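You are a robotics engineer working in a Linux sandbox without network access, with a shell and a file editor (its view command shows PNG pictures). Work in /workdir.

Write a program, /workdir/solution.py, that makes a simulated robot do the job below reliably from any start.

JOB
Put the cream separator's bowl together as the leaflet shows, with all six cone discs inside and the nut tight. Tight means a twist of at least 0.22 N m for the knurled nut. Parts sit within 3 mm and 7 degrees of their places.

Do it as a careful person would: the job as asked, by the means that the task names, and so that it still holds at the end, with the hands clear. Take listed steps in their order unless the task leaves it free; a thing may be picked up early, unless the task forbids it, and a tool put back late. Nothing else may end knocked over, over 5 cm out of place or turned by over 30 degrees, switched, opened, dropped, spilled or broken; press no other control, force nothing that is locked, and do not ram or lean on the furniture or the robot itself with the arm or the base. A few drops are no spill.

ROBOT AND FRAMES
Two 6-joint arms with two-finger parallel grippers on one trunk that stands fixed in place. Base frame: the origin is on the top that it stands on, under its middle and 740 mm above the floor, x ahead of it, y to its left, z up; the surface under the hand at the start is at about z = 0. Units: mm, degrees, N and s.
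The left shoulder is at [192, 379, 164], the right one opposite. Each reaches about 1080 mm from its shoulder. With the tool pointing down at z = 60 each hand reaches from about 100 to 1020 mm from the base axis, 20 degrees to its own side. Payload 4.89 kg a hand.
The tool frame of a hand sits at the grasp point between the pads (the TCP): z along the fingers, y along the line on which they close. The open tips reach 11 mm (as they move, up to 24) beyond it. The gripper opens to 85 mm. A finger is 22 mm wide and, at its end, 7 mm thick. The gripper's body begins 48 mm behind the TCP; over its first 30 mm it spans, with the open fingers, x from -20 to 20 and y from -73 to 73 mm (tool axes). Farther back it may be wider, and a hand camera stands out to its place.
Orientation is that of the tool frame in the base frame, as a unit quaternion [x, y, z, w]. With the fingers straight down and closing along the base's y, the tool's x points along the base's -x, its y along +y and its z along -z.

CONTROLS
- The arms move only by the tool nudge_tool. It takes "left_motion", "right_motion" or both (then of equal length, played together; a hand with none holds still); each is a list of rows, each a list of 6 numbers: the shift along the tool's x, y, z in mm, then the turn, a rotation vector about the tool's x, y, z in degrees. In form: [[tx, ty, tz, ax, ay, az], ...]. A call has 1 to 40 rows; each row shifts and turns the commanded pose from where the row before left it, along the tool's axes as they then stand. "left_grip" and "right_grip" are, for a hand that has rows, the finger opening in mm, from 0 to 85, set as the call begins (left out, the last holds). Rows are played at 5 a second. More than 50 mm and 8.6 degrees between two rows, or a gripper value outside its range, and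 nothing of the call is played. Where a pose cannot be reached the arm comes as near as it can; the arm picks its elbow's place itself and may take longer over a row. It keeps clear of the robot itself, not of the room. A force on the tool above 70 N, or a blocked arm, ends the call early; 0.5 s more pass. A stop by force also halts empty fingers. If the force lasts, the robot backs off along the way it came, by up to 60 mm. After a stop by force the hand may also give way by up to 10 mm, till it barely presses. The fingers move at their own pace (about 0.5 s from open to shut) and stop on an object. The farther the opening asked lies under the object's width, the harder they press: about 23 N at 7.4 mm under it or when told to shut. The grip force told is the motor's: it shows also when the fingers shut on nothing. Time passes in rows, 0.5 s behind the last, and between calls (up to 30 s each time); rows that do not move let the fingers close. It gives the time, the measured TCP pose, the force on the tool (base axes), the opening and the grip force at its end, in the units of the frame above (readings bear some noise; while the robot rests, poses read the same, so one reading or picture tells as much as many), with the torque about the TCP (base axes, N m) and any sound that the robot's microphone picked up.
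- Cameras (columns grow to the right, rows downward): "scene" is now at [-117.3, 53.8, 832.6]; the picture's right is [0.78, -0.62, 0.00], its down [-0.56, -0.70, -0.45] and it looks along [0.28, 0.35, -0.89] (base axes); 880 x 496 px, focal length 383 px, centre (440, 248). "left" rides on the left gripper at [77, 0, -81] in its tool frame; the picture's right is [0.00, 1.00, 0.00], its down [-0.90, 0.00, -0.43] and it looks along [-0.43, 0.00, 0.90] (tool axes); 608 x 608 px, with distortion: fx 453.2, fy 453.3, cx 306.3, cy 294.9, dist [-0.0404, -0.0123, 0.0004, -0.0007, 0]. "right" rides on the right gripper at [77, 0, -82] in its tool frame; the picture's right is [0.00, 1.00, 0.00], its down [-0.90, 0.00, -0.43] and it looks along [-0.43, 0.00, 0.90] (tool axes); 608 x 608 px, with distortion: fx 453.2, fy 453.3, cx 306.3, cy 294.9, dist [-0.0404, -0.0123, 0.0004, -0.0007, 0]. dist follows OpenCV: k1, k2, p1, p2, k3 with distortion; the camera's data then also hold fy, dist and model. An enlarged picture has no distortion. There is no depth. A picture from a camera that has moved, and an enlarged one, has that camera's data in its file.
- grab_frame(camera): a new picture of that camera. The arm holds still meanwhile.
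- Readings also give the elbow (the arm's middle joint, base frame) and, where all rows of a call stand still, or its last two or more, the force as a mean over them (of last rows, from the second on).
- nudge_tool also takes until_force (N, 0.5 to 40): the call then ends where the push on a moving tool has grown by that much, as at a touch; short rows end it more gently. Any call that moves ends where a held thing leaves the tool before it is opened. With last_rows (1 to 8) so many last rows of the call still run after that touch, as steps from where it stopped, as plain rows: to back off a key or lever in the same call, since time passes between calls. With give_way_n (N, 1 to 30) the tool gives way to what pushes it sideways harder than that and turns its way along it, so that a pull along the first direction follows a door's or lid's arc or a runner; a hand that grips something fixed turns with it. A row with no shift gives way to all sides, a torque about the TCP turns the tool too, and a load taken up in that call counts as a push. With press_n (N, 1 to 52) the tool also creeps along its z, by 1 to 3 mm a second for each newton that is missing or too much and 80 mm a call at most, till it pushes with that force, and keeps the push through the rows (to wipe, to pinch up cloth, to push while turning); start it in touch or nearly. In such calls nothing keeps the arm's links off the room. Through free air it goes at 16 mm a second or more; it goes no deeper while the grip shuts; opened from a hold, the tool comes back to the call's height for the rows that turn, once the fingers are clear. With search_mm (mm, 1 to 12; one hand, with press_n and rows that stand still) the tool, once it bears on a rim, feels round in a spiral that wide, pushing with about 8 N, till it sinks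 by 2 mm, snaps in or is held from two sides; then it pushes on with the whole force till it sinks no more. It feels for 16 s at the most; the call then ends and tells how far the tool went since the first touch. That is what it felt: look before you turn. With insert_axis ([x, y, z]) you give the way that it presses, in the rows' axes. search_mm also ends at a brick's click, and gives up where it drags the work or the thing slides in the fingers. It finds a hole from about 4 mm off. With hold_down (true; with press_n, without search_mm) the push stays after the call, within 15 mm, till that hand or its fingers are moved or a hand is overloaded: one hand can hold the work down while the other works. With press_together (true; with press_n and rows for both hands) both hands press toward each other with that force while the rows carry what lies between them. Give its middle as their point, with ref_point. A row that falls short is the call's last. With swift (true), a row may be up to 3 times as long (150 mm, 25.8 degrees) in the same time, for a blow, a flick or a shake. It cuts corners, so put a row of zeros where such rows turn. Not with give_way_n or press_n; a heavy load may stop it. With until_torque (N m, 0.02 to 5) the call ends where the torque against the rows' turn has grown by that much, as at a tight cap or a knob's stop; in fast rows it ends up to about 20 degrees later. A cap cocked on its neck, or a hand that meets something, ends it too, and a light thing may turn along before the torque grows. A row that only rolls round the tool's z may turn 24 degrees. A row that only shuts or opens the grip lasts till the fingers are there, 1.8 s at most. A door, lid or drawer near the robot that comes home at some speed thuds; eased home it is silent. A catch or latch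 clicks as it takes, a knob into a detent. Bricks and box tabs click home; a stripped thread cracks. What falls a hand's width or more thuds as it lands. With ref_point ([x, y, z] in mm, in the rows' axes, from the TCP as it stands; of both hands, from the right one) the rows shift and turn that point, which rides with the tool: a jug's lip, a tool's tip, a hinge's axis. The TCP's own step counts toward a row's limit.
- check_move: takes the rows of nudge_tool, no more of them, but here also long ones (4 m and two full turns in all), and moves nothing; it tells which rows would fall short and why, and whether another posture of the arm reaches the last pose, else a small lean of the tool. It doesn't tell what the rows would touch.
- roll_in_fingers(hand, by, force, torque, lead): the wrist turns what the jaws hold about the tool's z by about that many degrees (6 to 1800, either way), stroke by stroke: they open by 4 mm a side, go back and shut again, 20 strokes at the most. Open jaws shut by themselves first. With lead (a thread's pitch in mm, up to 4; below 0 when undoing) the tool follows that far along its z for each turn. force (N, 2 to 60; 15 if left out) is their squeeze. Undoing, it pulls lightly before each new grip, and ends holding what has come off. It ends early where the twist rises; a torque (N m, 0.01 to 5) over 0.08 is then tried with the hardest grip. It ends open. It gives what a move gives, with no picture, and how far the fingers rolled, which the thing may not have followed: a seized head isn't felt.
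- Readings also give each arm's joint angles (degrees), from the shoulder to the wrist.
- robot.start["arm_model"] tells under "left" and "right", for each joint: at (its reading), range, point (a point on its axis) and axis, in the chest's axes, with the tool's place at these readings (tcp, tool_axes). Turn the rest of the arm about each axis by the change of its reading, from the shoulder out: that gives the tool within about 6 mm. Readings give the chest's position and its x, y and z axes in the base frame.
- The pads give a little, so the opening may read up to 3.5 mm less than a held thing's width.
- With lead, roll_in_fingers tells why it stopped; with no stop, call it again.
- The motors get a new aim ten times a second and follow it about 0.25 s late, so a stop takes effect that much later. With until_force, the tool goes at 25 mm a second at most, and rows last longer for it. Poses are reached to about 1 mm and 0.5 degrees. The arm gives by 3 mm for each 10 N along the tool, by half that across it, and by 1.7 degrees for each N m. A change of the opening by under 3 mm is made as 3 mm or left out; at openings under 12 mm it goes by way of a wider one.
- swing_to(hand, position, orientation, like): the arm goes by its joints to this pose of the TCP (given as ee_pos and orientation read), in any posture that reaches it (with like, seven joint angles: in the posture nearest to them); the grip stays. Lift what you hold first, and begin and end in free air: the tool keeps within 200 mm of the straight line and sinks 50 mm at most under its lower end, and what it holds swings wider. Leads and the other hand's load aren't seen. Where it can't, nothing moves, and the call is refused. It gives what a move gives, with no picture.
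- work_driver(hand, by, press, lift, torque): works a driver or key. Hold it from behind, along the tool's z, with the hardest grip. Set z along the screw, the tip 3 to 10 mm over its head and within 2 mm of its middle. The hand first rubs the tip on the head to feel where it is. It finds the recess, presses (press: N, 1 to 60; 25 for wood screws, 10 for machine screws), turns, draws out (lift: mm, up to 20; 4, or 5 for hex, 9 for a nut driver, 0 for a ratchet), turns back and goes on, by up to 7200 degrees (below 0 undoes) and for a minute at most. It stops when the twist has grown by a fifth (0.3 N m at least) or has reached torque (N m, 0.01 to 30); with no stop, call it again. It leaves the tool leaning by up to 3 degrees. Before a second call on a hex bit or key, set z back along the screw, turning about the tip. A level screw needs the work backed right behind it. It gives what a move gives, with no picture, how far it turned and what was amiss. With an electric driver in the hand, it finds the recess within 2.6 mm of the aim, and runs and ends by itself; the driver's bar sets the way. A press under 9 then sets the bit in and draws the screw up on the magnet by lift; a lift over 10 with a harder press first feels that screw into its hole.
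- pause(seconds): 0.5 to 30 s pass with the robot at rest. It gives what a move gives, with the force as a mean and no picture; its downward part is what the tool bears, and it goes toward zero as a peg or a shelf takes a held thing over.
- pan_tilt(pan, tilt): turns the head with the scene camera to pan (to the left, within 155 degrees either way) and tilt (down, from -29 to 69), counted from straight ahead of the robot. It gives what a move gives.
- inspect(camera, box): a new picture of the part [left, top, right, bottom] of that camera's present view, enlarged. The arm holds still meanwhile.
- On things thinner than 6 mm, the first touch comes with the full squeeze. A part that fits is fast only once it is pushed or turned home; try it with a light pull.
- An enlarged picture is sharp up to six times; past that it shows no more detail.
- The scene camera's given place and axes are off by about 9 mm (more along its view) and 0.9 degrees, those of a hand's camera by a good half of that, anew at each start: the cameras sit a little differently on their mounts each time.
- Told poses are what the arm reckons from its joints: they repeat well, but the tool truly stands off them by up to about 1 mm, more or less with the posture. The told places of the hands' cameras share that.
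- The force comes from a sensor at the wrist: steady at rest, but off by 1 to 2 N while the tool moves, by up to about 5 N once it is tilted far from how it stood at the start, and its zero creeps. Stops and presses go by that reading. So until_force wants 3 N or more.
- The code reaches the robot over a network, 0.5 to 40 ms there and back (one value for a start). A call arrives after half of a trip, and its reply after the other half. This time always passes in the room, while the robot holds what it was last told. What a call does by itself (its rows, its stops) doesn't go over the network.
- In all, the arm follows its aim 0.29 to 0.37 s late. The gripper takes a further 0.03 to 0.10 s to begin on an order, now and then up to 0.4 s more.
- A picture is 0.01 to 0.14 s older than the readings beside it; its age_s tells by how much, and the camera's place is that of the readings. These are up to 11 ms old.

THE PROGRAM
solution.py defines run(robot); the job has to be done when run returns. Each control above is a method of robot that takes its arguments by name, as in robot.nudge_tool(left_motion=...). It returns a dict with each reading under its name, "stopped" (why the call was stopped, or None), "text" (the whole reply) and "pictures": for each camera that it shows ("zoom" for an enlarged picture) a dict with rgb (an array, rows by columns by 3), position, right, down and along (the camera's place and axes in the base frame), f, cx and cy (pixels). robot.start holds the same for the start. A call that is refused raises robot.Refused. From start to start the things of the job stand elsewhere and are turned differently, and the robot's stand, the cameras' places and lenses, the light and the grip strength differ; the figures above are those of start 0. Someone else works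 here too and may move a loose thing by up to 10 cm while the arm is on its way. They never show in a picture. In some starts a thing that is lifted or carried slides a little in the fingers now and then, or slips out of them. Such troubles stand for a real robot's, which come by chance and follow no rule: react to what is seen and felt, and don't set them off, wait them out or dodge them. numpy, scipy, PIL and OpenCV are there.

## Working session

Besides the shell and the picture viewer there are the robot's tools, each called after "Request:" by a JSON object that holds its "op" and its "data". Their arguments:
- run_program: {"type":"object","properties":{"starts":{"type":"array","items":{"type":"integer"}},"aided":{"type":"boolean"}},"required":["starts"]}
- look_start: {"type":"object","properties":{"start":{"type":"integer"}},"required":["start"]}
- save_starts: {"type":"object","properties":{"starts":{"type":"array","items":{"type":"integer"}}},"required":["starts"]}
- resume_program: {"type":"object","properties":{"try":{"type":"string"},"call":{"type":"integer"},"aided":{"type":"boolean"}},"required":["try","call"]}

Start 0 reads:
time_s: 0.0
left_ee_pos: [314.7, 787.6, 335.8]
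left_orientation: [0.0, 1.0, 0.0, 0.0]
left_force: [0.0, 0.0, 0.0]
left_wrist_torque: [0.0, 0.0, 0.0]
left_gripper_width: 85.1
left_grip_force: 0.1
left_joint angles: [-72.7, -8.8, 0.0, 99.7, 90.9, 90.0, -72.7]
left_elbow: [46.9, 356.0, 584.0]
right_ee_pos: [472.2, 50.4, 285.5]
right_orientation: [0.0, 1.0, 0.0, 0.0]
right_force: [0.0, 0.0, 0.0]
right_wrist_torque: [0.0, 0.0, 0.0]
right_gripper_width: 85.1
right_grip_force: 0.1
right_joint angles: [36.4, 16.6, 0.0, 79.8, 96.4, 90.0, 36.4]
right_elbow: [153.9, -342.1, 571.1]
chest position: [-0.1, -0.0, 163.9]
chest axes: [[1.0, 0.0, 0.0], [0.0, 1.0, 0.0], [0.0, 0.0, 1.0]]
head pan, tilt: [51.5, 63.2]
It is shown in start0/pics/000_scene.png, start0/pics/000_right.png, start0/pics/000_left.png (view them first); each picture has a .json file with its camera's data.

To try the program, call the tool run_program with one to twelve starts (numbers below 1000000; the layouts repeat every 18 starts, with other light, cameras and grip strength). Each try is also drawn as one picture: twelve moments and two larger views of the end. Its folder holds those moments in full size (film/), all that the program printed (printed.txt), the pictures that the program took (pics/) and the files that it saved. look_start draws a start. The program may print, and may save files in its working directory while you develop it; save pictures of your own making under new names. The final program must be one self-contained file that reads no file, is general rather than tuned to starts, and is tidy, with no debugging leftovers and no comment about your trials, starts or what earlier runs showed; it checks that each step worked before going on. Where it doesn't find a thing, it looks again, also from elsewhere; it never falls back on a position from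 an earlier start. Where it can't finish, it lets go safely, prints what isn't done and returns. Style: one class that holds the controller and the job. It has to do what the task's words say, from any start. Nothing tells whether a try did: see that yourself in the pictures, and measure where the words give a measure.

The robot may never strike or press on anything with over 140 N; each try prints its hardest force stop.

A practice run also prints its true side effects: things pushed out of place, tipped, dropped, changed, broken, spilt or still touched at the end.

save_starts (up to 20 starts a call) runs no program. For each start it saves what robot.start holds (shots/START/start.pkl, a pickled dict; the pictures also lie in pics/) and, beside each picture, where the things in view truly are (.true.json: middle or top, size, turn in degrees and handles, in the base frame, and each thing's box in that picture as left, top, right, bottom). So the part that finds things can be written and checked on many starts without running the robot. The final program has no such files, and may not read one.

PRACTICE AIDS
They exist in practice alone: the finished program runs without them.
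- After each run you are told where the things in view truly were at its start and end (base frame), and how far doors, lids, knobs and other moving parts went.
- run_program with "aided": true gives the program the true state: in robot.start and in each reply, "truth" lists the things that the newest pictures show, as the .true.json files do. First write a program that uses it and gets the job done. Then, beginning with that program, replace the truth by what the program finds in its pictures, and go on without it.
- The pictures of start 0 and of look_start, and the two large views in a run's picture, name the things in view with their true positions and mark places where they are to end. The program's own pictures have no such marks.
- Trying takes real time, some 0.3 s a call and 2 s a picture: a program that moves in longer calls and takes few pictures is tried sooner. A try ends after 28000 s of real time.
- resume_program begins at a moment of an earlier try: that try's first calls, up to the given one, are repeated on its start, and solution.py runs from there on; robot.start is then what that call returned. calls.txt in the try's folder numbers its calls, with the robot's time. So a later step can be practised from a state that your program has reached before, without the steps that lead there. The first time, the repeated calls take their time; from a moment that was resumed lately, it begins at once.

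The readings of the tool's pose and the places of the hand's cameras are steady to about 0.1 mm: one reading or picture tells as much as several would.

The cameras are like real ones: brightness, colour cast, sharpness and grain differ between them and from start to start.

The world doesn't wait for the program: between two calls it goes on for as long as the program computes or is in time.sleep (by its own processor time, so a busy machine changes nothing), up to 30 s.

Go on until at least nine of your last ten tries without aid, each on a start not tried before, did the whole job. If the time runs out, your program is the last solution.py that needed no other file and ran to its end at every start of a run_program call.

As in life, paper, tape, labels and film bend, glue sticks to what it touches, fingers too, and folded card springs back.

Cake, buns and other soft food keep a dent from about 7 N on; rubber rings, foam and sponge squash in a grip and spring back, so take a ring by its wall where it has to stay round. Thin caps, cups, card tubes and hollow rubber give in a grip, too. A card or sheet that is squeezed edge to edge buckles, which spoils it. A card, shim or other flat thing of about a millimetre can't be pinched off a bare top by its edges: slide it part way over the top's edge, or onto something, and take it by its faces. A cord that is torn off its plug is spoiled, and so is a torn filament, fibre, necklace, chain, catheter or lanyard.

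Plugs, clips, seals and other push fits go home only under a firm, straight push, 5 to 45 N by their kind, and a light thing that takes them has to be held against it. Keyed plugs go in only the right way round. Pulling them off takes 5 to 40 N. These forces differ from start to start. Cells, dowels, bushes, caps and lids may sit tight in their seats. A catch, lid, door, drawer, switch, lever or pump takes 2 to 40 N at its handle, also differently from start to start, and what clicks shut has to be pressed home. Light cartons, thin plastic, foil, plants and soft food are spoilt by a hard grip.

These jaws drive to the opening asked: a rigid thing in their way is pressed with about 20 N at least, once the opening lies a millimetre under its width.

```bash
cd /workdir; ls -laR . | head -50; cat start0/pics/*.json; nproc; free -g; python3 -V; python3 -c "import cv2, scipy, numpy; print(cv2.__version__, scipy.__version__, numpy.__version__)"
```

```text
.:
total 16
drwxr-xr-x  4 agent agent 4096 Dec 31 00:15 .
drwxr-xr-x 22 root  root  4096 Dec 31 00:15 ..
drwxr-xr-x  2 agent agent 4096 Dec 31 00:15 pics
drwxr-xr-x  3 agent agent 4096 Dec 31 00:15 start0

./pics:
total 8
drwxr-xr-x 2 agent agent 4096 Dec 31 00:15 .
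drwxr-xr-x 4 agent agent 4096 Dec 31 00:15 ..

./start0:
total 12
drwxr-xr-x 3 agent agent 4096 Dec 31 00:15 .
drwxr-xr-x 4 agent agent 4096 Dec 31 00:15 ..
drwxr-xr-x 2 agent agent 4096 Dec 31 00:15 pics

./start0/pics:
total 1452
drwxr-xr-x 2 agent agent   4096 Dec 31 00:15 .
drwxr-xr-x 3 agent agent   4096 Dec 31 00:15 ..
-rw-r--r-- 1 agent agent    271 Jan  1  1970 000_left.json
-rw-r--r-- 1 agent agent 432471 Jan  1  1970 000_left.png
-rw-r--r-- 1 agent agent    271 Jan  1  1970 000_right.json
-rw-r--r-- 1 agent agent 479210 Jan  1  1970 000_right.png
-rw-r--r-- 1 agent agent    194 Jan  1  1970 000_scene.json
-rw-r--r-- 1 agent agent 548975 Jan  1  1970 000_scene.png
{"position": [237.1, 788.1, 416.9], "right": [0.0003, 1.0, 0.0012], "down": [0.9021, -0.0007, 0.4314], "along": [0.4314, 0.001, -0.9021], "f": 453.2, "cx": 306.3, "cy": 294.9, "fy": 453.3, "dist": [-0.0404, -0.0123, 0.0004, -0.0007, 0], "model": "radial", "age_s": 0.026}{"position": [395.2, 50.1, 367.0], "right": [0.0001, 1.0, 0.0005], "down": [0.9021, -0.0003, 0.4316], "along": [0.4316, 0.0004, -0.9021], "f": 453.2, "cx": 306.3, "cy": 294.9, "fy": 453.3, "dist": [-0.0404, -0.0123, 0.0004, -0.0007, 0], "model": "radial", "age_s": 0.041}{"position": [-117.3, 53.8, 832.6], "right": [0.7828, -0.6223, 0.0], "down": [-0.5553, -0.6985, -0.4515], "along": [0.2809, 0.3534, -0.8923], "f": 383.3, "cx": 440.0, "cy": 248.0, "age_s": 0.04}2
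               total        used        free      shared  buff/cache   available
Mem:               3           0           3           0           0           3
Swap:              0           0           0
Python 3.13.15
4.12.0 1.16.1 2.3.5
```

View /workdir/start0/pics/000_scene.png

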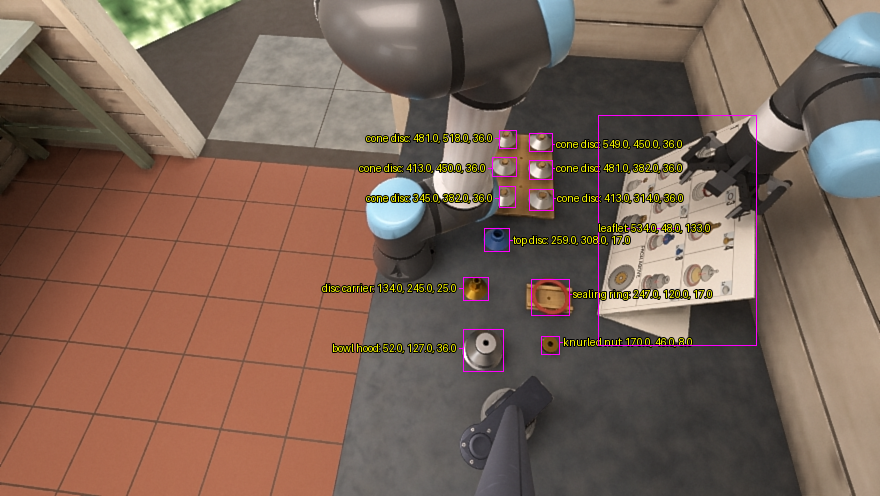

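View /workdir/start0/pics/000_right.png

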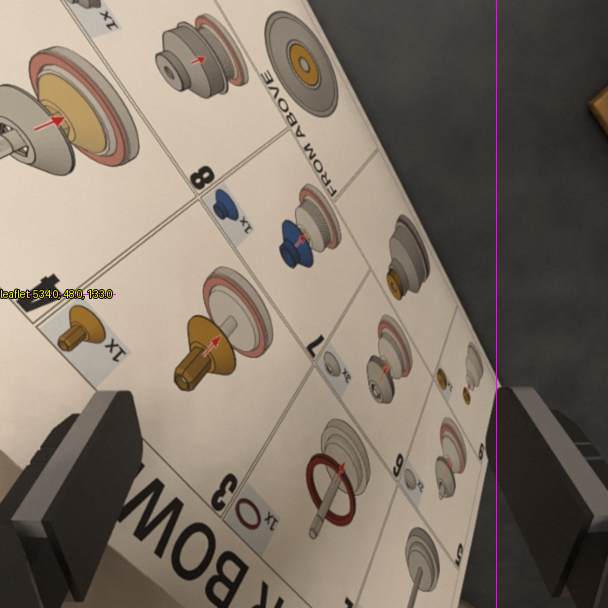

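View /workdir/start0/pics/000_left.png

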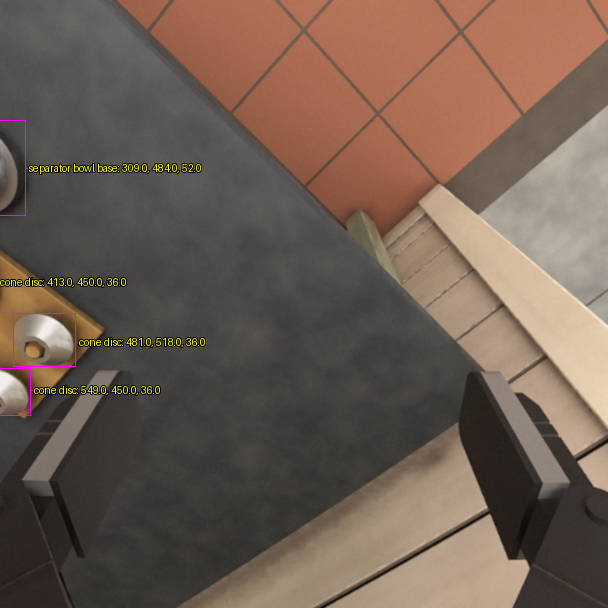

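Request:
{"op": "save_starts", "data": {"starts": [0,1,2,3,4,5,6,7,8,9,10,11,12,13,14,15,16,17]}}

```text
shots/0: start.pkl, pics/000_scene.true.json, pics/000_right.true.json, pics/000_left.true.json
shots/1: start.pkl, pics/000_scene.true.json, pics/000_right.true.json, pics/000_left.true.json
shots/2: start.pkl, pics/000_scene.true.json, pics/000_right.true.json, pics/000_left.true.json
shots/3: start.pkl, pics/000_scene.true.json, pics/000_right.true.json, pics/000_left.true.json
shots/4: start.pkl, pics/000_scene.true.json, pics/000_right.true.json, pics/000_left.true.json
shots/5: start.pkl, pics/000_scene.true.json, pics/000_right.true.json, pics/000_left.true.json
shots/6: start.pkl, pics/000_scene.true.json, pics/000_right.true.json, pics/000_left.true.json
shots/7: start.pkl, pics/000_scene.true.json, pics/000_right.true.json, pics/000_left.true.json
shots/8: start.pkl, pics/000_scene.true.json, pics/000_right.true.json, pics/000_left.true.json
shots/9: start.pkl, pics/000_scene.true.json, pics/000_right.true.json, pics/000_left.true.json
shots/10: start.pkl, pics/000_scene.true.json, pics/000_right.true.json, pics/000_left.true.json
shots/11: start.pkl, pics/000_scene.true.json, pics/000_right.true.json, pics/000_left.true.json
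shots/12: start.pkl, pics/000_scene.true.json, pics/000_right.true.json, pics/000_left.true.json
shots/13: start.pkl, pics/000_scene.true.json, pics/000_right.true.json, pics/000_left.true.json
shots/14: start.pkl, pics/000_scene.true.json, pics/000_right.true.json, pics/000_left.true.json
shots/15: start.pkl, pics/000_scene.true.json, pics/000_right.true.json, pics/000_left.true.json
shots/16: start.pkl, pics/000_scene.true.json, pics/000_right.true.json, pics/000_left.true.json
shots/17: start.pkl, pics/000_scene.true.json, pics/000_right.true.json, pics/000_left.true.json
```

Request:
{"op": "look_start", "data": {"start": 1}}

```text
time_s: 0.0
left_ee_pos: [476.3, 603.2, 349.4]
left_orientation: [0.0, 1.0, 0.0, 0.0]
left_force: [0.0, 0.0, 0.0]
left_wrist_torque: [0.0, 0.0, 0.0]
left_gripper_width: 85.2
left_grip_force: 0.1
left_joint angles: [-40.9, -7.7, 0.0, 96.8, 89.1, 90.0, -40.9]
left_elbow: [20.9, 377.0, 584.9]
right_ee_pos: [385.3, 49.1, 272.9]
right_orientation: [0.0, 1.0, 0.0, 0.0]
right_force: [0.0, 0.0, 0.0]
right_wrist_torque: [0.0, 0.0, 0.0]
right_gripper_width: 85.2
right_grip_force: 0.0
right_joint angles: [41.7, 9.3, 0.0, 90.7, 100.1, 90.0, 41.7]
right_elbow: [107.0, -369.2, 583.0]
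chest position: [0.0, 0.1, 163.9]
chest axes: [[1.0, 0.0, 0.0], [0.0, 1.0, 0.0], [0.0, 0.0, 1.0]]
head pan, tilt: [25.0, 61.5]
pictures: runs/002_start1/pics/000_scene.png, runs/002_start1/pics/000_right.png, runs/002_start1/pics/000_left.png
```

```bash
cd /workdir; ls shots/0 shots/0/pics; cat shots/0/pics/*.true.json; python3 -c "
import pickle
d=pickle.load(open('shots/0/start.pkl','rb'))
for k,v in d.items():
    if k=='pictures':
        for c,p in v.items(): print(c,{a:(b if a!='rgb' else b.shape) for a,b in p.items()})
    else: print(k,repr(v))
"
```

```text
shots/0:
pics
start.pkl

shots/0/pics:
000_left.json
000_left.png
000_left.true.json
000_right.json
000_right.png
000_right.true.json
000_scene.json
000_scene.png
000_scene.true.json
{"time_s": 0.0, "things": [{"name": "separator bowl base", "centre": [309.0, 484.0, 52.0], "size": [86.0, 86.0, 103.0], "yaw": 132.0, "tilt": 0, "foot_top_z": [0.0, 103.0], "box": [-18, 120, 25, 215]}, {"name": "cone disc", "centre": [345.0, 382.0, 36.0], "size": [60.0, 60.0, 19.0], "yaw": -135.0, "tilt": 0, "foot_top_z": [27.0, 46.0]}, {"name": "cone disc", "centre": [413.0, 450.0, 36.0], "size": [60.0, 60.0, 19.0], "yaw": -124.0, "tilt": 0, "foot_top_z": [27.0, 46.0], "box": [-19, 264, -7, 305]}, {"name": "cone disc", "centre": [481.0, 518.0, 36.0], "size": [60.0, 60.0, 19.0], "yaw": -113.0, "tilt": 0, "foot_top_z": [27.0, 46.0], "box": [13, 313, 75, 366]}, {"name": "cone disc", "centre": [413.0, 314.0, 36.0], "size": [60.0, 60.0, 19.0], "yaw": -102.0, "tilt": 0, "foot_top_z": [27.0, 46.0]}, {"name": "cone disc", "centre": [481.0, 382.0, 36.0], "size": [60.0, 60.0, 19.0], "yaw": -91.0, "tilt": 0, "foot_top_z": [27.0, 46.0]}, {"name": "cone disc", "centre": [549.0, 450.0, 36.0], "size": [60.0, 60.0, 19.0], "yaw": -80.0, "tilt":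 0, "foot_top_z": [27.0, 46.0], "box": [-18, 368, 30, 415]}, {"name": "disc carrier", "centre": [134.0, 245.0, 25.0], "size": [56.0, 56.0, 49.0], "yaw": -168.0, "tilt": 0, "foot_top_z": [0.0, 49.0]}, {"name": "top disc", "centre": [259.0, 308.0, 17.0], "size": [60.0, 60.0, 33.0], "yaw": 35.0, "tilt": 0, "foot_top_z": [0.0, 33.0]}, {"name": "sealing ring", "centre": [247.0, 120.0, 17.0], "size": [84.0, 84.0, 5.0], "yaw": -135.0, "tilt": 0, "foot_top_z": [14.0, 19.0]}, {"name": "bowl hood", "centre": [52.0, 127.0, 36.0], "size": [80.0, 80.0, 72.0], "yaw": -164.0, "tilt": 0, "foot_top_z": [0.0, 72.0]}, {"name": "knurled nut", "centre": [170.0, 46.0, 8.0], "size": [34.0, 34.0, 15.0], "yaw": -113.0, "tilt": 0, "foot_top_z": [0.0, 15.0]}, {"name": "leaflet", "centre": [534.0, 48.0, 133.0], "size": [420.0, 193.0, 265.0], "yaw": -150.0, "tilt": 0, "foot_top_z": [0.0, 265.0]}]}{"time_s": 0.0, "things": [{"name": "separator bowl base", "centre": [309.0, 484.0, 52.0], "size": [86.0, 86.0, 103.0], "yaw": 132.0, "tilt": 0, "foot_top_z": [0.0, 103.0]}, {"name": "cone disc", "centre": [345.0, 382.0, 36.0], "size": [60.0, 60.0, 19.0], "yaw": -135.0, "tilt": 0, "foot_top_z": [27.0, 46.0]}, {"name": "cone disc", "centre": [413.0, 450.0, 36.0], "size": [60.0, 60.0, 19.0], "yaw": -124.0, "tilt": 0, "foot_top_z": [27.0, 46.0]}, {"name": "cone disc", "centre": [481.0, 518.0, 36.0], "size": [60.0, 60.0, 19.0], "yaw": -113.0, "tilt": 0, "foot_top_z": [27.0, 46.0]}, {"name": "cone disc", "centre": [413.0, 314.0, 36.0], "size": [60.0, 60.0, 19.0], "yaw": -102.0, "tilt": 0, "foot_top_z": [27.0, 46.0]}, {"name": "cone disc", "centre": [481.0, 382.0, 36.0], "size": [60.0, 60.0, 19.0], "yaw": -91.0, "tilt": 0, "foot_top_z": [27.0, 46.0]}, {"name": "cone disc", "centre": [549.0, 450.0, 36.0], "size":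 [60.0, 60.0, 19.0], "yaw": -80.0, "tilt": 0, "foot_top_z": [27.0, 46.0]}, {"name": "disc carrier", "centre": [134.0, 245.0, 25.0], "size": [56.0, 56.0, 49.0], "yaw": -168.0, "tilt": 0, "foot_top_z": [0.0, 49.0]}, {"name": "top disc", "centre": [259.0, 308.0, 17.0], "size": [60.0, 60.0, 33.0], "yaw": 35.0, "tilt": 0, "foot_top_z": [0.0, 33.0]}, {"name": "sealing ring", "centre": [247.0, 120.0, 17.0], "size": [84.0, 84.0, 5.0], "yaw": -135.0, "tilt": 0, "foot_top_z": [14.0, 19.0]}, {"name": "bowl hood", "centre": [52.0, 127.0, 36.0], "size": [80.0, 80.0, 72.0], "yaw": -164.0, "tilt": 0, "foot_top_z": [0.0, 72.0]}, {"name": "knurled nut", "centre": [170.0, 46.0, 8.0], "size": [34.0, 34.0, 15.0], "yaw": -113.0, "tilt": 0, "foot_top_z": [0.0, 15.0]}, {"name": "leaflet", "centre": [534.0, 48.0, 133.0], "size": [420.0, 193.0, 265.0], "yaw": -150.0, "tilt": 0, "foot_top_z": [0.0, 265.0], "box": [-8, -26, 496, 616]}]}{"time_s": 0.0, "things": [{"name": "separator bowl base", "centre": [309.0, 484.0, 52.0], "size": [86.0, 86.0, 103.0], "yaw": 132.0, "tilt": 0, "foot_top_z": [0.0, 103.0]}, {"name": "cone disc", "centre": [345.0, 382.0, 36.0], "size": [60.0, 60.0, 19.0], "yaw": -135.0, "tilt": 0, "foot_top_z": [27.0, 46.0], "box": [499, 186, 515, 207]}, {"name": "cone disc", "centre": [413.0, 450.0, 36.0], "size": [60.0, 60.0, 19.0], "yaw": -124.0, "tilt": 0, "foot_top_z": [27.0, 46.0], "box": [492, 157, 516, 176]}, {"name": "cone disc", "centre": [481.0, 518.0, 36.0], "size": [60.0, 60.0, 19.0], "yaw": -113.0, "tilt": 0, "foot_top_z": [27.0, 46.0], "box": [499, 130, 516, 148]}, {"name": "cone disc", "centre": [413.0, 314.0, 36.0], "size": [60.0, 60.0, 19.0], "yaw": -102.0, "tilt": 0, "foot_top_z": [27.0, 46.0], "box": [529, 189, 553, 210]}, {"name": "cone disc", "centre": [481.0,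 382.0, 36.0], "size": [60.0, 60.0, 19.0], "yaw": -91.0, "tilt": 0, "foot_top_z": [27.0, 46.0], "box": [529, 160, 552, 179]}, {"name": "cone disc", "centre": [549.0, 450.0, 36.0], "size": [60.0, 60.0, 19.0], "yaw": -80.0, "tilt": 0, "foot_top_z": [27.0, 46.0], "box": [529, 133, 552, 151]}, {"name": "disc carrier", "centre": [134.0, 245.0, 25.0], "size": [56.0, 56.0, 49.0], "yaw": -168.0, "tilt": 0, "foot_top_z": [0.0, 49.0], "box": [463, 277, 488, 300]}, {"name": "top disc", "centre": [259.0, 308.0, 17.0], "size": [60.0, 60.0, 33.0], "yaw": 35.0, "tilt": 0, "foot_top_z": [0.0, 33.0], "box": [484, 228, 509, 251]}, {"name": "sealing ring", "centre": [247.0, 120.0, 17.0], "size": [84.0, 84.0, 5.0], "yaw": -135.0, "tilt": 0, "foot_top_z": [14.0, 19.0], "box": [531, 279, 569, 315]}, {"name": "bowl hood", "centre": [52.0, 127.0, 36.0], "size": [80.0, 80.0, 72.0], "yaw": -164.0, "tilt": 0, "foot_top_z": [0.0, 72.0], "box": [463, 329, 503, 371]}, {"name": "knurled nut", "centre": [170.0, 46.0, 8.0], "size": [34.0, 34.0, 15.0], "yaw": -113.0, "tilt": 0, "foot_top_z": [0.0, 15.0], "box": [541, 336, 559, 354]}, {"name": "leaflet", "centre": [534.0, 48.0, 133.0], "size": [420.0, 193.0, 265.0], "yaw": -150.0, "tilt": 0, "foot_top_z": [0.0, 265.0], "box": [598, 115, 756, 345]}]}stopped None
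text 'time_s: 0.0\nleft_ee_pos: [314.7, 787.6, 335.8]\nleft_orientation: [0.0, 1.0, 0.0, 0.0]\nleft_force: [0.0, 0.0, 0.0]\nleft_wrist_torque: [0.0, 0.0, 0.0]\nleft_gripper_width: 85.1\nleft_grip_force: 0.1\nleft_joint angles: [-72.7, -8.8, 0.0, 99.7, 90.9, 90.0, -72.7]\nleft_elbow: [46.9, 356.0, 584.0]\nright_ee_pos: [472.2, 50.4, 285.5]\nright_orientation: [0.0, 1.0, 0.0, 0.0]\nright_force: [0.0, 0.0, 0.0]\nright_wrist_torque: [0.0, 0.0, 0.0]\nright_gripper_width: 85.1\nright_grip_force: 0.1\nright_joint angles: [36.4, 16.6, 0.0, 79.8, 96.4, 90.0, 36.4]\nright_elbow: [153.9, -342.1, 571.1]\nchest position: [-0.1, -0.0, 163.9]\nchest axes: [[1.0, 0.0, 0.0], [0.0, 1.0, 0.0], [0.0, 0.0, 1.0]]\nhead pan, tilt: [51.5, 63.2]'
time_s 0.0
left_ee_pos [314.7, 787.6, 335.8]
left_orientation [0.0, 1.0, 0.0, 0.0]
left_force [0.0, 0.0, 0.0]
left_wrist_torque [0.0, 0.0, 0.0]
left_gripper_width 85.1
left_grip_force 0.1
left_joint angles [-72.7, -8.8, 0.0, 99.7, 90.9, 90.0, -72.7]
left_elbow [46.9, 356.0, 584.0]
right_ee_pos [472.2, 50.4, 285.5]
right_orientation [0.0, 1.0, 0.0, 0.0]
right_force [0.0, 0.0, 0.0]
right_wrist_torque [0.0, 0.0, 0.0]
right_gripper_width 85.1
right_grip_force 0.1
right_joint angles [36.4, 16.6, 0.0, 79.8, 96.4, 90.0, 36.4]
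right_elbow [153.9, -342.1, 571.1]
chest position [-0.1, -0.0, 163.9]
chest axes [[1.0, 0.0, 0.0], [0.0, 1.0, 0.0], [0.0, 0.0, 1.0]]
head pan, tilt [51.5, 63.2]
scene {'position': array([-117.3,   53.8,  832.6]), 'right': array([ 0.7828, -0.6223,  0.    ]), 'down': array([-0.5553, -0.6985, -0.4515]), 'along': array([ 0.2809,  0.3534, -0.8923]), 'f': 383.3, 'cx': 440.0, 'cy': 248.0, 'age_s': 0.04, 'rgb': (496, 880, 3)}
right {'position': array([395.2,  50.1, 367. ]), 'right': array([1.e-04, 1.e+00, 5.e-04]), 'down': array([ 9.021e-01, -3.000e-04,  4.316e-01]), 'along': array([ 4.316e-01,  4.000e-04, -9.021e-01]), 'f': 453.2, 'cx': 306.3, 'cy': 294.9, 'fy': 453.3, 'dist': array([-0.0404, -0.0123,  0.0004, -0.0007,  0.    ]), 'model': 'radial', 'age_s': 0.041, 'rgb': (608, 608, 3)}
left {'position': array([237.1, 788.1, 416.9]), 'right': array([3.0e-04, 1.0e+00, 1.2e-03]), 'down': array([ 9.021e-01, -7.000e-04,  4.314e-01]), 'along': array([ 0.4314,  0.001 , -0.9021]), 'f': 453.2, 'cx': 306.3, 'cy': 294.9, 'fy': 453.3, 'dist': array([-0.0404, -0.0123,  0.0004, -0.0007,  0.    ]), 'model': 'radial', 'age_s': 0.026, 'rgb': (608, 608, 3)}
arm_model {'left': {'at': [-72.71, -8.83, 0.0, 99.71, 90.87, 89.99, -72.71], 'range': [[-170.0, 170.0], [-95.0, 112.0], [0.0, 0.0], [2.0, 164.0], [-66.0, 273.0], [-170.0, 170.0], [-175.0, 175.0]], 'point': [[60.0, 420.0, 0.0], [191.8, 379.0, 0.0], [191.8, 379.0, 0.0], [47.3, 355.7, 420.0], [163.8, 729.9, 414.0], [285.1, 692.1, 414.0], [314.8, 787.6, 313.9]], 'axis': [[0.0, 0.0, -1.0], [-0.9548, 0.2973, 0.0], [0.0, 0.0, 0.0], [-0.9548, 0.2973, 0.0], [0.9548, -0.2973, 0.0], [0.2973, 0.9548, -0.0003], [-0.0001, 0.0003, 1.0]], 'slides': [False, False, False, False, False, False, False], 'tcp': [314.8, 787.5, 171.9], 'tool_axes': [[-1.0, 0.0, -0.0001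], [0.0, 1.0, -0.0003], [0.0001, -0.0003, -1.0]]}, 'right': {'at': [36.44, 16.61, 0.0, 79.77, 96.35, 90.04, 36.43], 'range': [[-170.0, 170.0], [-95.0, 112.0], [0.0, 0.0], [2.0, 164.0], [-66.0, 273.0], [-170.0, 170.0], [-175.0, 175.0]], 'point': [[60.0, -420.0, 0.0], [-22.0, -309.0, 0.0], [-22.0, -309.0, 0.0], [153.6, -342.2, 407.3], [467.0, -110.8, 363.7], [391.6, -8.6, 363.7], [472.0, 50.7, 263.7]], 'axis': [[0.0, 0.0, 1.0], [-0.594, 0.8045, 0.0], [0.0, 0.0, 0.0], [-0.594, 0.8045, 0.0], [0.594, -0.8045, 0.0], [-0.8045, -0.594, 0.0005], [0.0, -0.0008, -1.0]], 'slides': [False, False, False, False, False, False, False], 'tcp': [472.0, 50.5, 121.7], 'tool_axes': [[-1.0, -0.0002, 0.0], [-0.0002, 1.0, -0.0008], [0.0, -0.0008, -1.0]]}}
```

View /workdir/runs/002_start1/pics/000_scene.png

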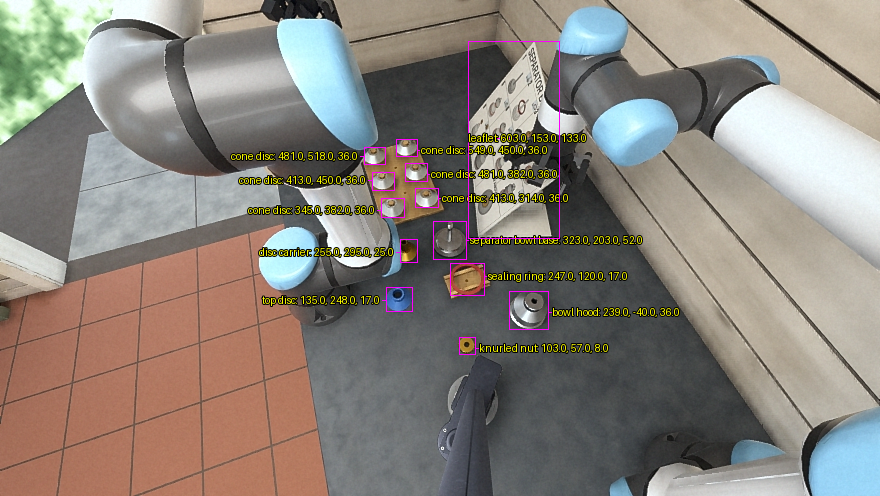

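```bash
cd /workdir; cat > tab.py <<'E'
import json,pickle,numpy as np
from PIL import Image
import matplotlib
E
python3 -c "import matplotlib; print(matplotlib.__version__)"; pip list 2>/dev/null
python3 - <<'E'
import json,pickle,numpy as np
from PIL import Image
for s in range(18):
    t=json.load(open(f'shots/{s}/pics/000_scene.true.json'))['things']
    d=pickle.load(open(f'shots/{s}/start.pkl','rb'))
    print(s,'L',d['left_ee_pos'],'R',d['right_ee_pos'],d['head pan, tilt'],d['chest position'],d['arm_model']['left']['point'][0],d['arm_model']['right']['point'][0], d['pictures']['scene']['position'], d['pictures']['scene']['f'])
    print('   ',' | '.join(f"{x['name'].split()[-1]} {x['centre'][0]:.0f},{x['centre'][1]:.0f},{x['centre'][2]:.0f} y{x['yaw']:.0f}" for x in t))
    if s>0: print('    sizes',set((x['name'],tuple(x['size'])) for x in t)-S0)
    else: S0=set((x['name'],tuple(x['size'])) for x in t)
for k in range(3):
    W=Image.new('RGB',(880*2,496*3))
    for i in range(6):
        W.paste(Image.fromarray(pickle.load(open(f'shots/{k*6+i}/start.pkl','rb'))['pictures']['scene']['rgb']),(880*(i%2),496*(i//2)))
    W.save(f'pics/all{k}.png')
E
```

```text
0 L [314.7, 787.6, 335.8] R [472.2, 50.4, 285.5] [51.5, 63.2] [-0.1, -0.0, 163.9] [60.0, 420.0, 0.0] [60.0, -420.0, 0.0] [-117.3   53.8  832.6] 383.3
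    base 309,484,52 y132 | disc 345,382,36 y-135 | disc 413,450,36 y-124 | disc 481,518,36 y-113 | disc 413,314,36 y-102 | disc 481,382,36 y-91 | disc 549,450,36 y-80 | carrier 134,245,25 y-168 | disc 259,308,17 y35 | ring 247,120,17 y-135 | hood 52,127,36 y-164 | nut 170,46,8 y-113 | leaflet 534,48,133 y-150
1 L [476.3, 603.2, 349.4] R [385.3, 49.1, 272.9] [25.0, 61.5] [0.0, 0.1, 163.9] [60.0, 420.0, 0.0] [60.0, -420.0, 0.0] [-95.6  30.1 834.7] 357.7
    base 323,203,52 y59 | disc 345,382,36 y-135 | disc 413,450,36 y-124 | disc 481,518,36 y-113 | disc 413,314,36 y-102 | disc 481,382,36 y-91 | disc 549,450,36 y-80 | carrier 255,295,25 y-175 | disc 135,248,17 y105 | ring 247,120,17 y-135 | hood 239,-40,36 y-52 | nut 103,57,8 y106 | leaflet 603,153,133 y-153
    sizes set()
2 L [492.3, 617.9, 346.0] R [466.3, 89.1, 278.2] [16.8, 66.9] [0.1, 0.0, 163.9] [60.0, 420.0, 0.0] [60.0, -420.0, 0.0] [-99.4  18.4 828.2] 329.6
    base 108,95,52 y65 | disc 224,164,36 y-90 | disc 224,260,36 y-79 | disc 320,164,36 y-57 | disc 320,260,36 y-46 | disc 320,356,36 y-35 | carrier 343,71,25 y173 | disc 169,-68,17 y176 | ring 340,-90,17 y-90 | hood 323,-244,36 y-3 | nut 226,63,8 y-47 | leaflet 588,76,133 y-77
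    sizes set()
3 L [299.1, 773.0, 334.1] R [560.5, -0.2, 325.8] [16.6, 63.0] [-0.1, -0.1, 163.9] [60.0, 420.0, 0.0] [60.0, -420.0, 0.0] [-93.9  19.7 832.8] 348.9
    base 238,136,52 y96 | disc 224,264,36 y-90 | disc 224,360,36 y-79 | disc 320,264,36 y-57 | disc 320,360,36 y-46 | carrier 101,195,25 y62 | disc 179,-138,17 y-10 | ring 340,10,17 y-90 | hood 358,-210,36 y-169 | nut 82,104,8 y124 | leaflet 589,153,133 y-83
    sizes set()
4 L [653.4, 281.9, 272.0] R [388.5, 20.0, 351.5] [17.6, 63.9] [-0.2, -0.1, 164.1] [60.0, 420.0, 0.0] [60.0, -420.0, 0.0] [-95.5  20.6 831.7] 392.3
    base 140,316,52 y85 | disc 345,382,36 y-135 | disc 413,450,36 y-124 | disc 481,518,36 y-113 | disc 413,314,36 y-102 | disc 481,382,36 y-91 | disc 549,450,36 y-80 | carrier 352,157,25 y-45 | disc 129,10,17 y152 | ring 247,118,17 y-133 | hood 81,112,36 y111 | nut 297,205,8 y75 | leaflet 554,81,133 y-125
    sizes set()
5 L [469.6, 544.5, 322.3] R [474.1, 22.9, 313.9] [20.4, 62.9] [0.0, -0.0, 164.1] [60.0, 420.0, 0.0] [60.0, -420.0, 0.0] [-95.2  24.1 832.9] 354.7
    base 342,220,52 y-148 | disc 345,382,36 y-135 | disc 413,450,36 y-124 | disc 481,518,36 y-113 | disc 413,314,36 y-102 | disc 481,382,36 y-91 | disc 549,450,36 y-80 | carrier 163,175,25 y105 | disc 79,281,17 y-165 | ring 247,120,17 y-135 | hood 112,57,36 y-14 | nut 199,-31,8 y160 | leaflet 505,40,133 y-130
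    sizes set()
6 L [460.0, 592.7, 306.1] R [387.3, 31.6, 355.4] [45.8, 62.5] [-0.0, 0.1, 164.1] [60.0, 420.0, 0.0] [60.0, -420.0, 0.0] [-111.5   49.9  833.3] 321.2
    base 311,245,52 y-125 | disc 345,382,36 y-135 | disc 413,450,36 y-124 | disc 481,518,36 y-113 | disc 413,314,36 y-102 | disc 481,382,36 y-91 | disc 549,450,36 y-80 | disc 82,257,17 y-166 | ring 247,120,17 y-135 | hood 186,17,36 y67 | nut 6,177,8 y148 | leaflet 534,39,133 y-140
    sizes set()
7 L [303.1, 776.0, 263.2] R [465.1, 93.8, 331.0] [50.5, 66.8] [-0.0, -0.2, 164.2] [60.0, 420.0, 0.0] [60.0, -420.0, 0.0] [-119.6   49.   828.4] 392.2
    base 282,254,52 y-28 | disc 345,382,36 y-135 | disc 413,450,36 y-124 | disc 481,518,36 y-113 | disc 413,314,36 y-102 | disc 481,382,36 y-91 | disc 549,450,36 y-80 | carrier 161,336,25 y-70 | disc 115,169,17 y-116 | ring 247,120,17 y-135 | hood 135,9,36 y-162 | nut 20,88,8 y-148 | leaflet 504,37,133 y-124
    sizes set()
8 L [435.8, 513.3, 343.5] R [466.2, 87.6, 340.7] [25.0, 64.8] [0.1, 0.1, 163.9] [60.0, 420.0, 0.0] [60.0, -420.0, 0.0] [-99.8  28.1 830.7] 347.0
    disc 345,382,36 y-135 | disc 413,450,36 y-124 | disc 481,518,36 y-113 | disc 413,314,36 y-102 | disc 481,382,36 y-91 | disc 549,450,36 y-80 | carrier 282,492,25 y-97 | disc -26,193,17 y70 | ring 247,120,17 y-135 | hood 118,227,36 y-70 | nut 278,246,8 y-26 | leaflet 588,142,133 y-139
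    sizes set()
9 L [509.1, 581.2, 272.0] R [384.4, 56.4, 328.9] [36.4, 62.5] [0.1, 0.1, 163.9] [60.0, 420.0, 0.0] [60.0, -420.0, 0.0] [-103.9   41.3  833.4] 327.8
    base 341,196,52 y-112 | disc 345,382,36 y-135 | disc 413,450,36 y-124 | disc 481,518,36 y-113 | disc 413,314,36 y-102 | disc 481,382,36 y-91 | disc 549,450,36 y-80 | carrier 114,157,25 y-35 | disc 15,216,17 y37 | ring 247,120,17 y-135 | hood 223,301,36 y-151 | nut 101,49,8 y-157 | leaflet 562,82,133 y-131
    sizes set()
10 L [477.5, 635.4, 313.0] R [387.1, 30.5, 323.4] [12.9, 63.1] [-0.1, -0.1, 164.0] [60.0, 420.0, 0.0] [60.0, -420.0, 0.0] [-93.   15.5 832.7] 297.9
    base 273,19,52 y5 | disc 224,164,36 y-90 | disc 224,260,36 y-79 | disc 320,164,36 y-57 | disc 320,260,36 y-46 | disc 320,356,36 y-35 | carrier 184,-111,25 y48 | disc 139,37,17 y-113 | ring 340,-90,17 y-90 | hood 372,-333,36 y42 | nut 282,-205,8 y55 | leaflet 575,122,133 y-76
    sizes set()
11 L [512.0, 563.0, 294.0] R [384.9, 52.7, 335.0] [14.8, 62.3] [-0.0, -0.0, 164.4] [60.0, 420.0, 0.0] [60.0, -420.0, 0.0] [-92.4  17.9 833.7] 386.4
    base 310,240,52 y28 | disc 345,382,36 y-135 | disc 413,450,36 y-124 | disc 481,518,36 y-113 | disc 413,314,36 y-102 | disc 481,382,36 y-91 | disc 549,450,36 y-80 | disc 133,76,17 y-117 | ring 247,120,17 y-135 | hood 257,-69,36 y-109 | nut 164,225,8 y19 | leaflet 574,120,133 y-130
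    sizes set()
12 L [504.0, 566.1, 274.1] R [469.6, 68.6, 281.4] [15.5, 62.8] [-0.1, -0.1, 163.9] [60.0, 420.0, 0.0] [60.0, -420.0, 0.0] [-93.3  18.5 833. ] 374.8
    base 290,284,52 y-131 | disc 345,382,36 y-135 | disc 413,450,36 y-124 | disc 481,518,36 y-113 | disc 413,314,36 y-102 | disc 481,382,36 y-91 | disc 549,450,36 y-80 | carrier 141,253,25 y-73 | disc 349,175,17 y-154 | ring 247,120,17 y-135 | hood 161,-13,36 y92 | leaflet 506,54,133 y-139
    sizes set()
13 L [444.4, 622.9, 310.6] R [386.1, 47.5, 325.6] [15.1, 64.2] [-0.1, -0.1, 164.0] [60.0, 420.0, 0.0] [60.0, -420.0, 0.0] [-95.   17.5 831.4] 324.2
    base 171,162,52 y162 | disc 224,264,36 y-90 | disc 320,264,36 y-57 | disc 320,360,36 y-46 | disc 320,456,36 y-35 | carrier 317,148,25 y-91 | disc 178,51,17 y86 | ring 340,10,17 y-90 | hood 299,-203,36 y-28 | nut 218,-46,8 y-87 | leaflet 572,283,133 y-83
    sizes set()
14 L [347.3, 492.2, 352.0] R [386.9, 37.6, 350.6] [19.2, 61.6] [-0.1, 0.1, 163.9] [60.0, 420.0, 0.0] [60.0, -420.0, 0.0] [-93.1  23.3 834.4] 360.9
    base 315,231,52 y73 | disc 345,382,36 y-135 | disc 413,450,36 y-124 | disc 481,518,36 y-113 | disc 413,314,36 y-102 | disc 481,382,36 y-91 | disc 549,450,36 y-80 | carrier 206,402,25 y174 | ring 247,120,17 y-135 | hood 230,-44,36 y-92 | nut 20,258,8 y-148 | leaflet 567,139,133 y-130
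    sizes set()
15 L [454.7, 665.3, 287.0] R [472.7, 35.8, 266.3] [22.1, 58.9] [0.0, -0.1, 164.0] [60.0, 420.0, 0.0] [60.0, -420.0, 0.0] [-91.   28.  837.9] 308.4
    base 324,227,52 y154 | disc 345,382,36 y-135 | disc 413,450,36 y-124 | disc 481,518,36 y-113 | disc 413,314,36 y-102 | disc 481,382,36 y-91 | disc 549,450,36 y-80 | carrier 466,212,25 y-155 | disc 264,-12,17 y-166 | ring 247,120,17 y-135 | hood 193,296,36 y-179 | nut 122,234,8 y-46 | leaflet 579,106,133 y-136
    sizes set()
16 L [310.0, 783.1, 278.3] R [472.2, 45.8, 302.1] [28.4, 66.2] [0.2, -0.0, 164.0] [60.0, 420.0, 0.0] [60.0, -420.0, 0.0] [-103.3   30.6  829.1] 355.7
    base 232,420,52 y-168 | disc 345,382,36 y-135 | disc 413,450,36 y-124 | disc 481,518,36 y-113 | disc 413,314,36 y-102 | disc 481,382,36 y-91 | disc 549,450,36 y-80 | carrier 152,313,25 y-86 | disc 289,287,17 y-103 | ring 247,120,17 y-135 | hood 181,-74,36 y-51 | nut 15,278,8 y152 | leaflet 520,85,133 y-129
    sizes set()
17 L [240.9, 304.4, 307.7] R [473.6, 29.8, 309.5] [10.7, 67.3] [-0.0, -0.0, 163.9] [60.0, 420.0, 0.0] [60.0, -420.0, 0.0] [-98.4  11.7 827.8] 323.5
    base 157,283,52 y-150 | disc 310,346,36 y-135 | disc 378,414,36 y-124 | disc 445,482,36 y-113 | disc 378,279,36 y-102 | disc 445,346,36 y-91 | disc 513,414,36 y-80 | carrier 248,217,25 y96 | disc 101,137,17 y13 | ring 212,85,17 y-135 | hood 131,-62,36 y-134 | nut -26,105,8 y-128 | leaflet 442,-26,133 y-140
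    sizes set()Traceback (most recent call last):
  File "<string>", line 1, in <module>
    import matplotlib; print(matplotlib.__version__)
    ^^^^^^^^^^^^^^^^^
ModuleNotFoundError: No module named 'matplotlib'
```

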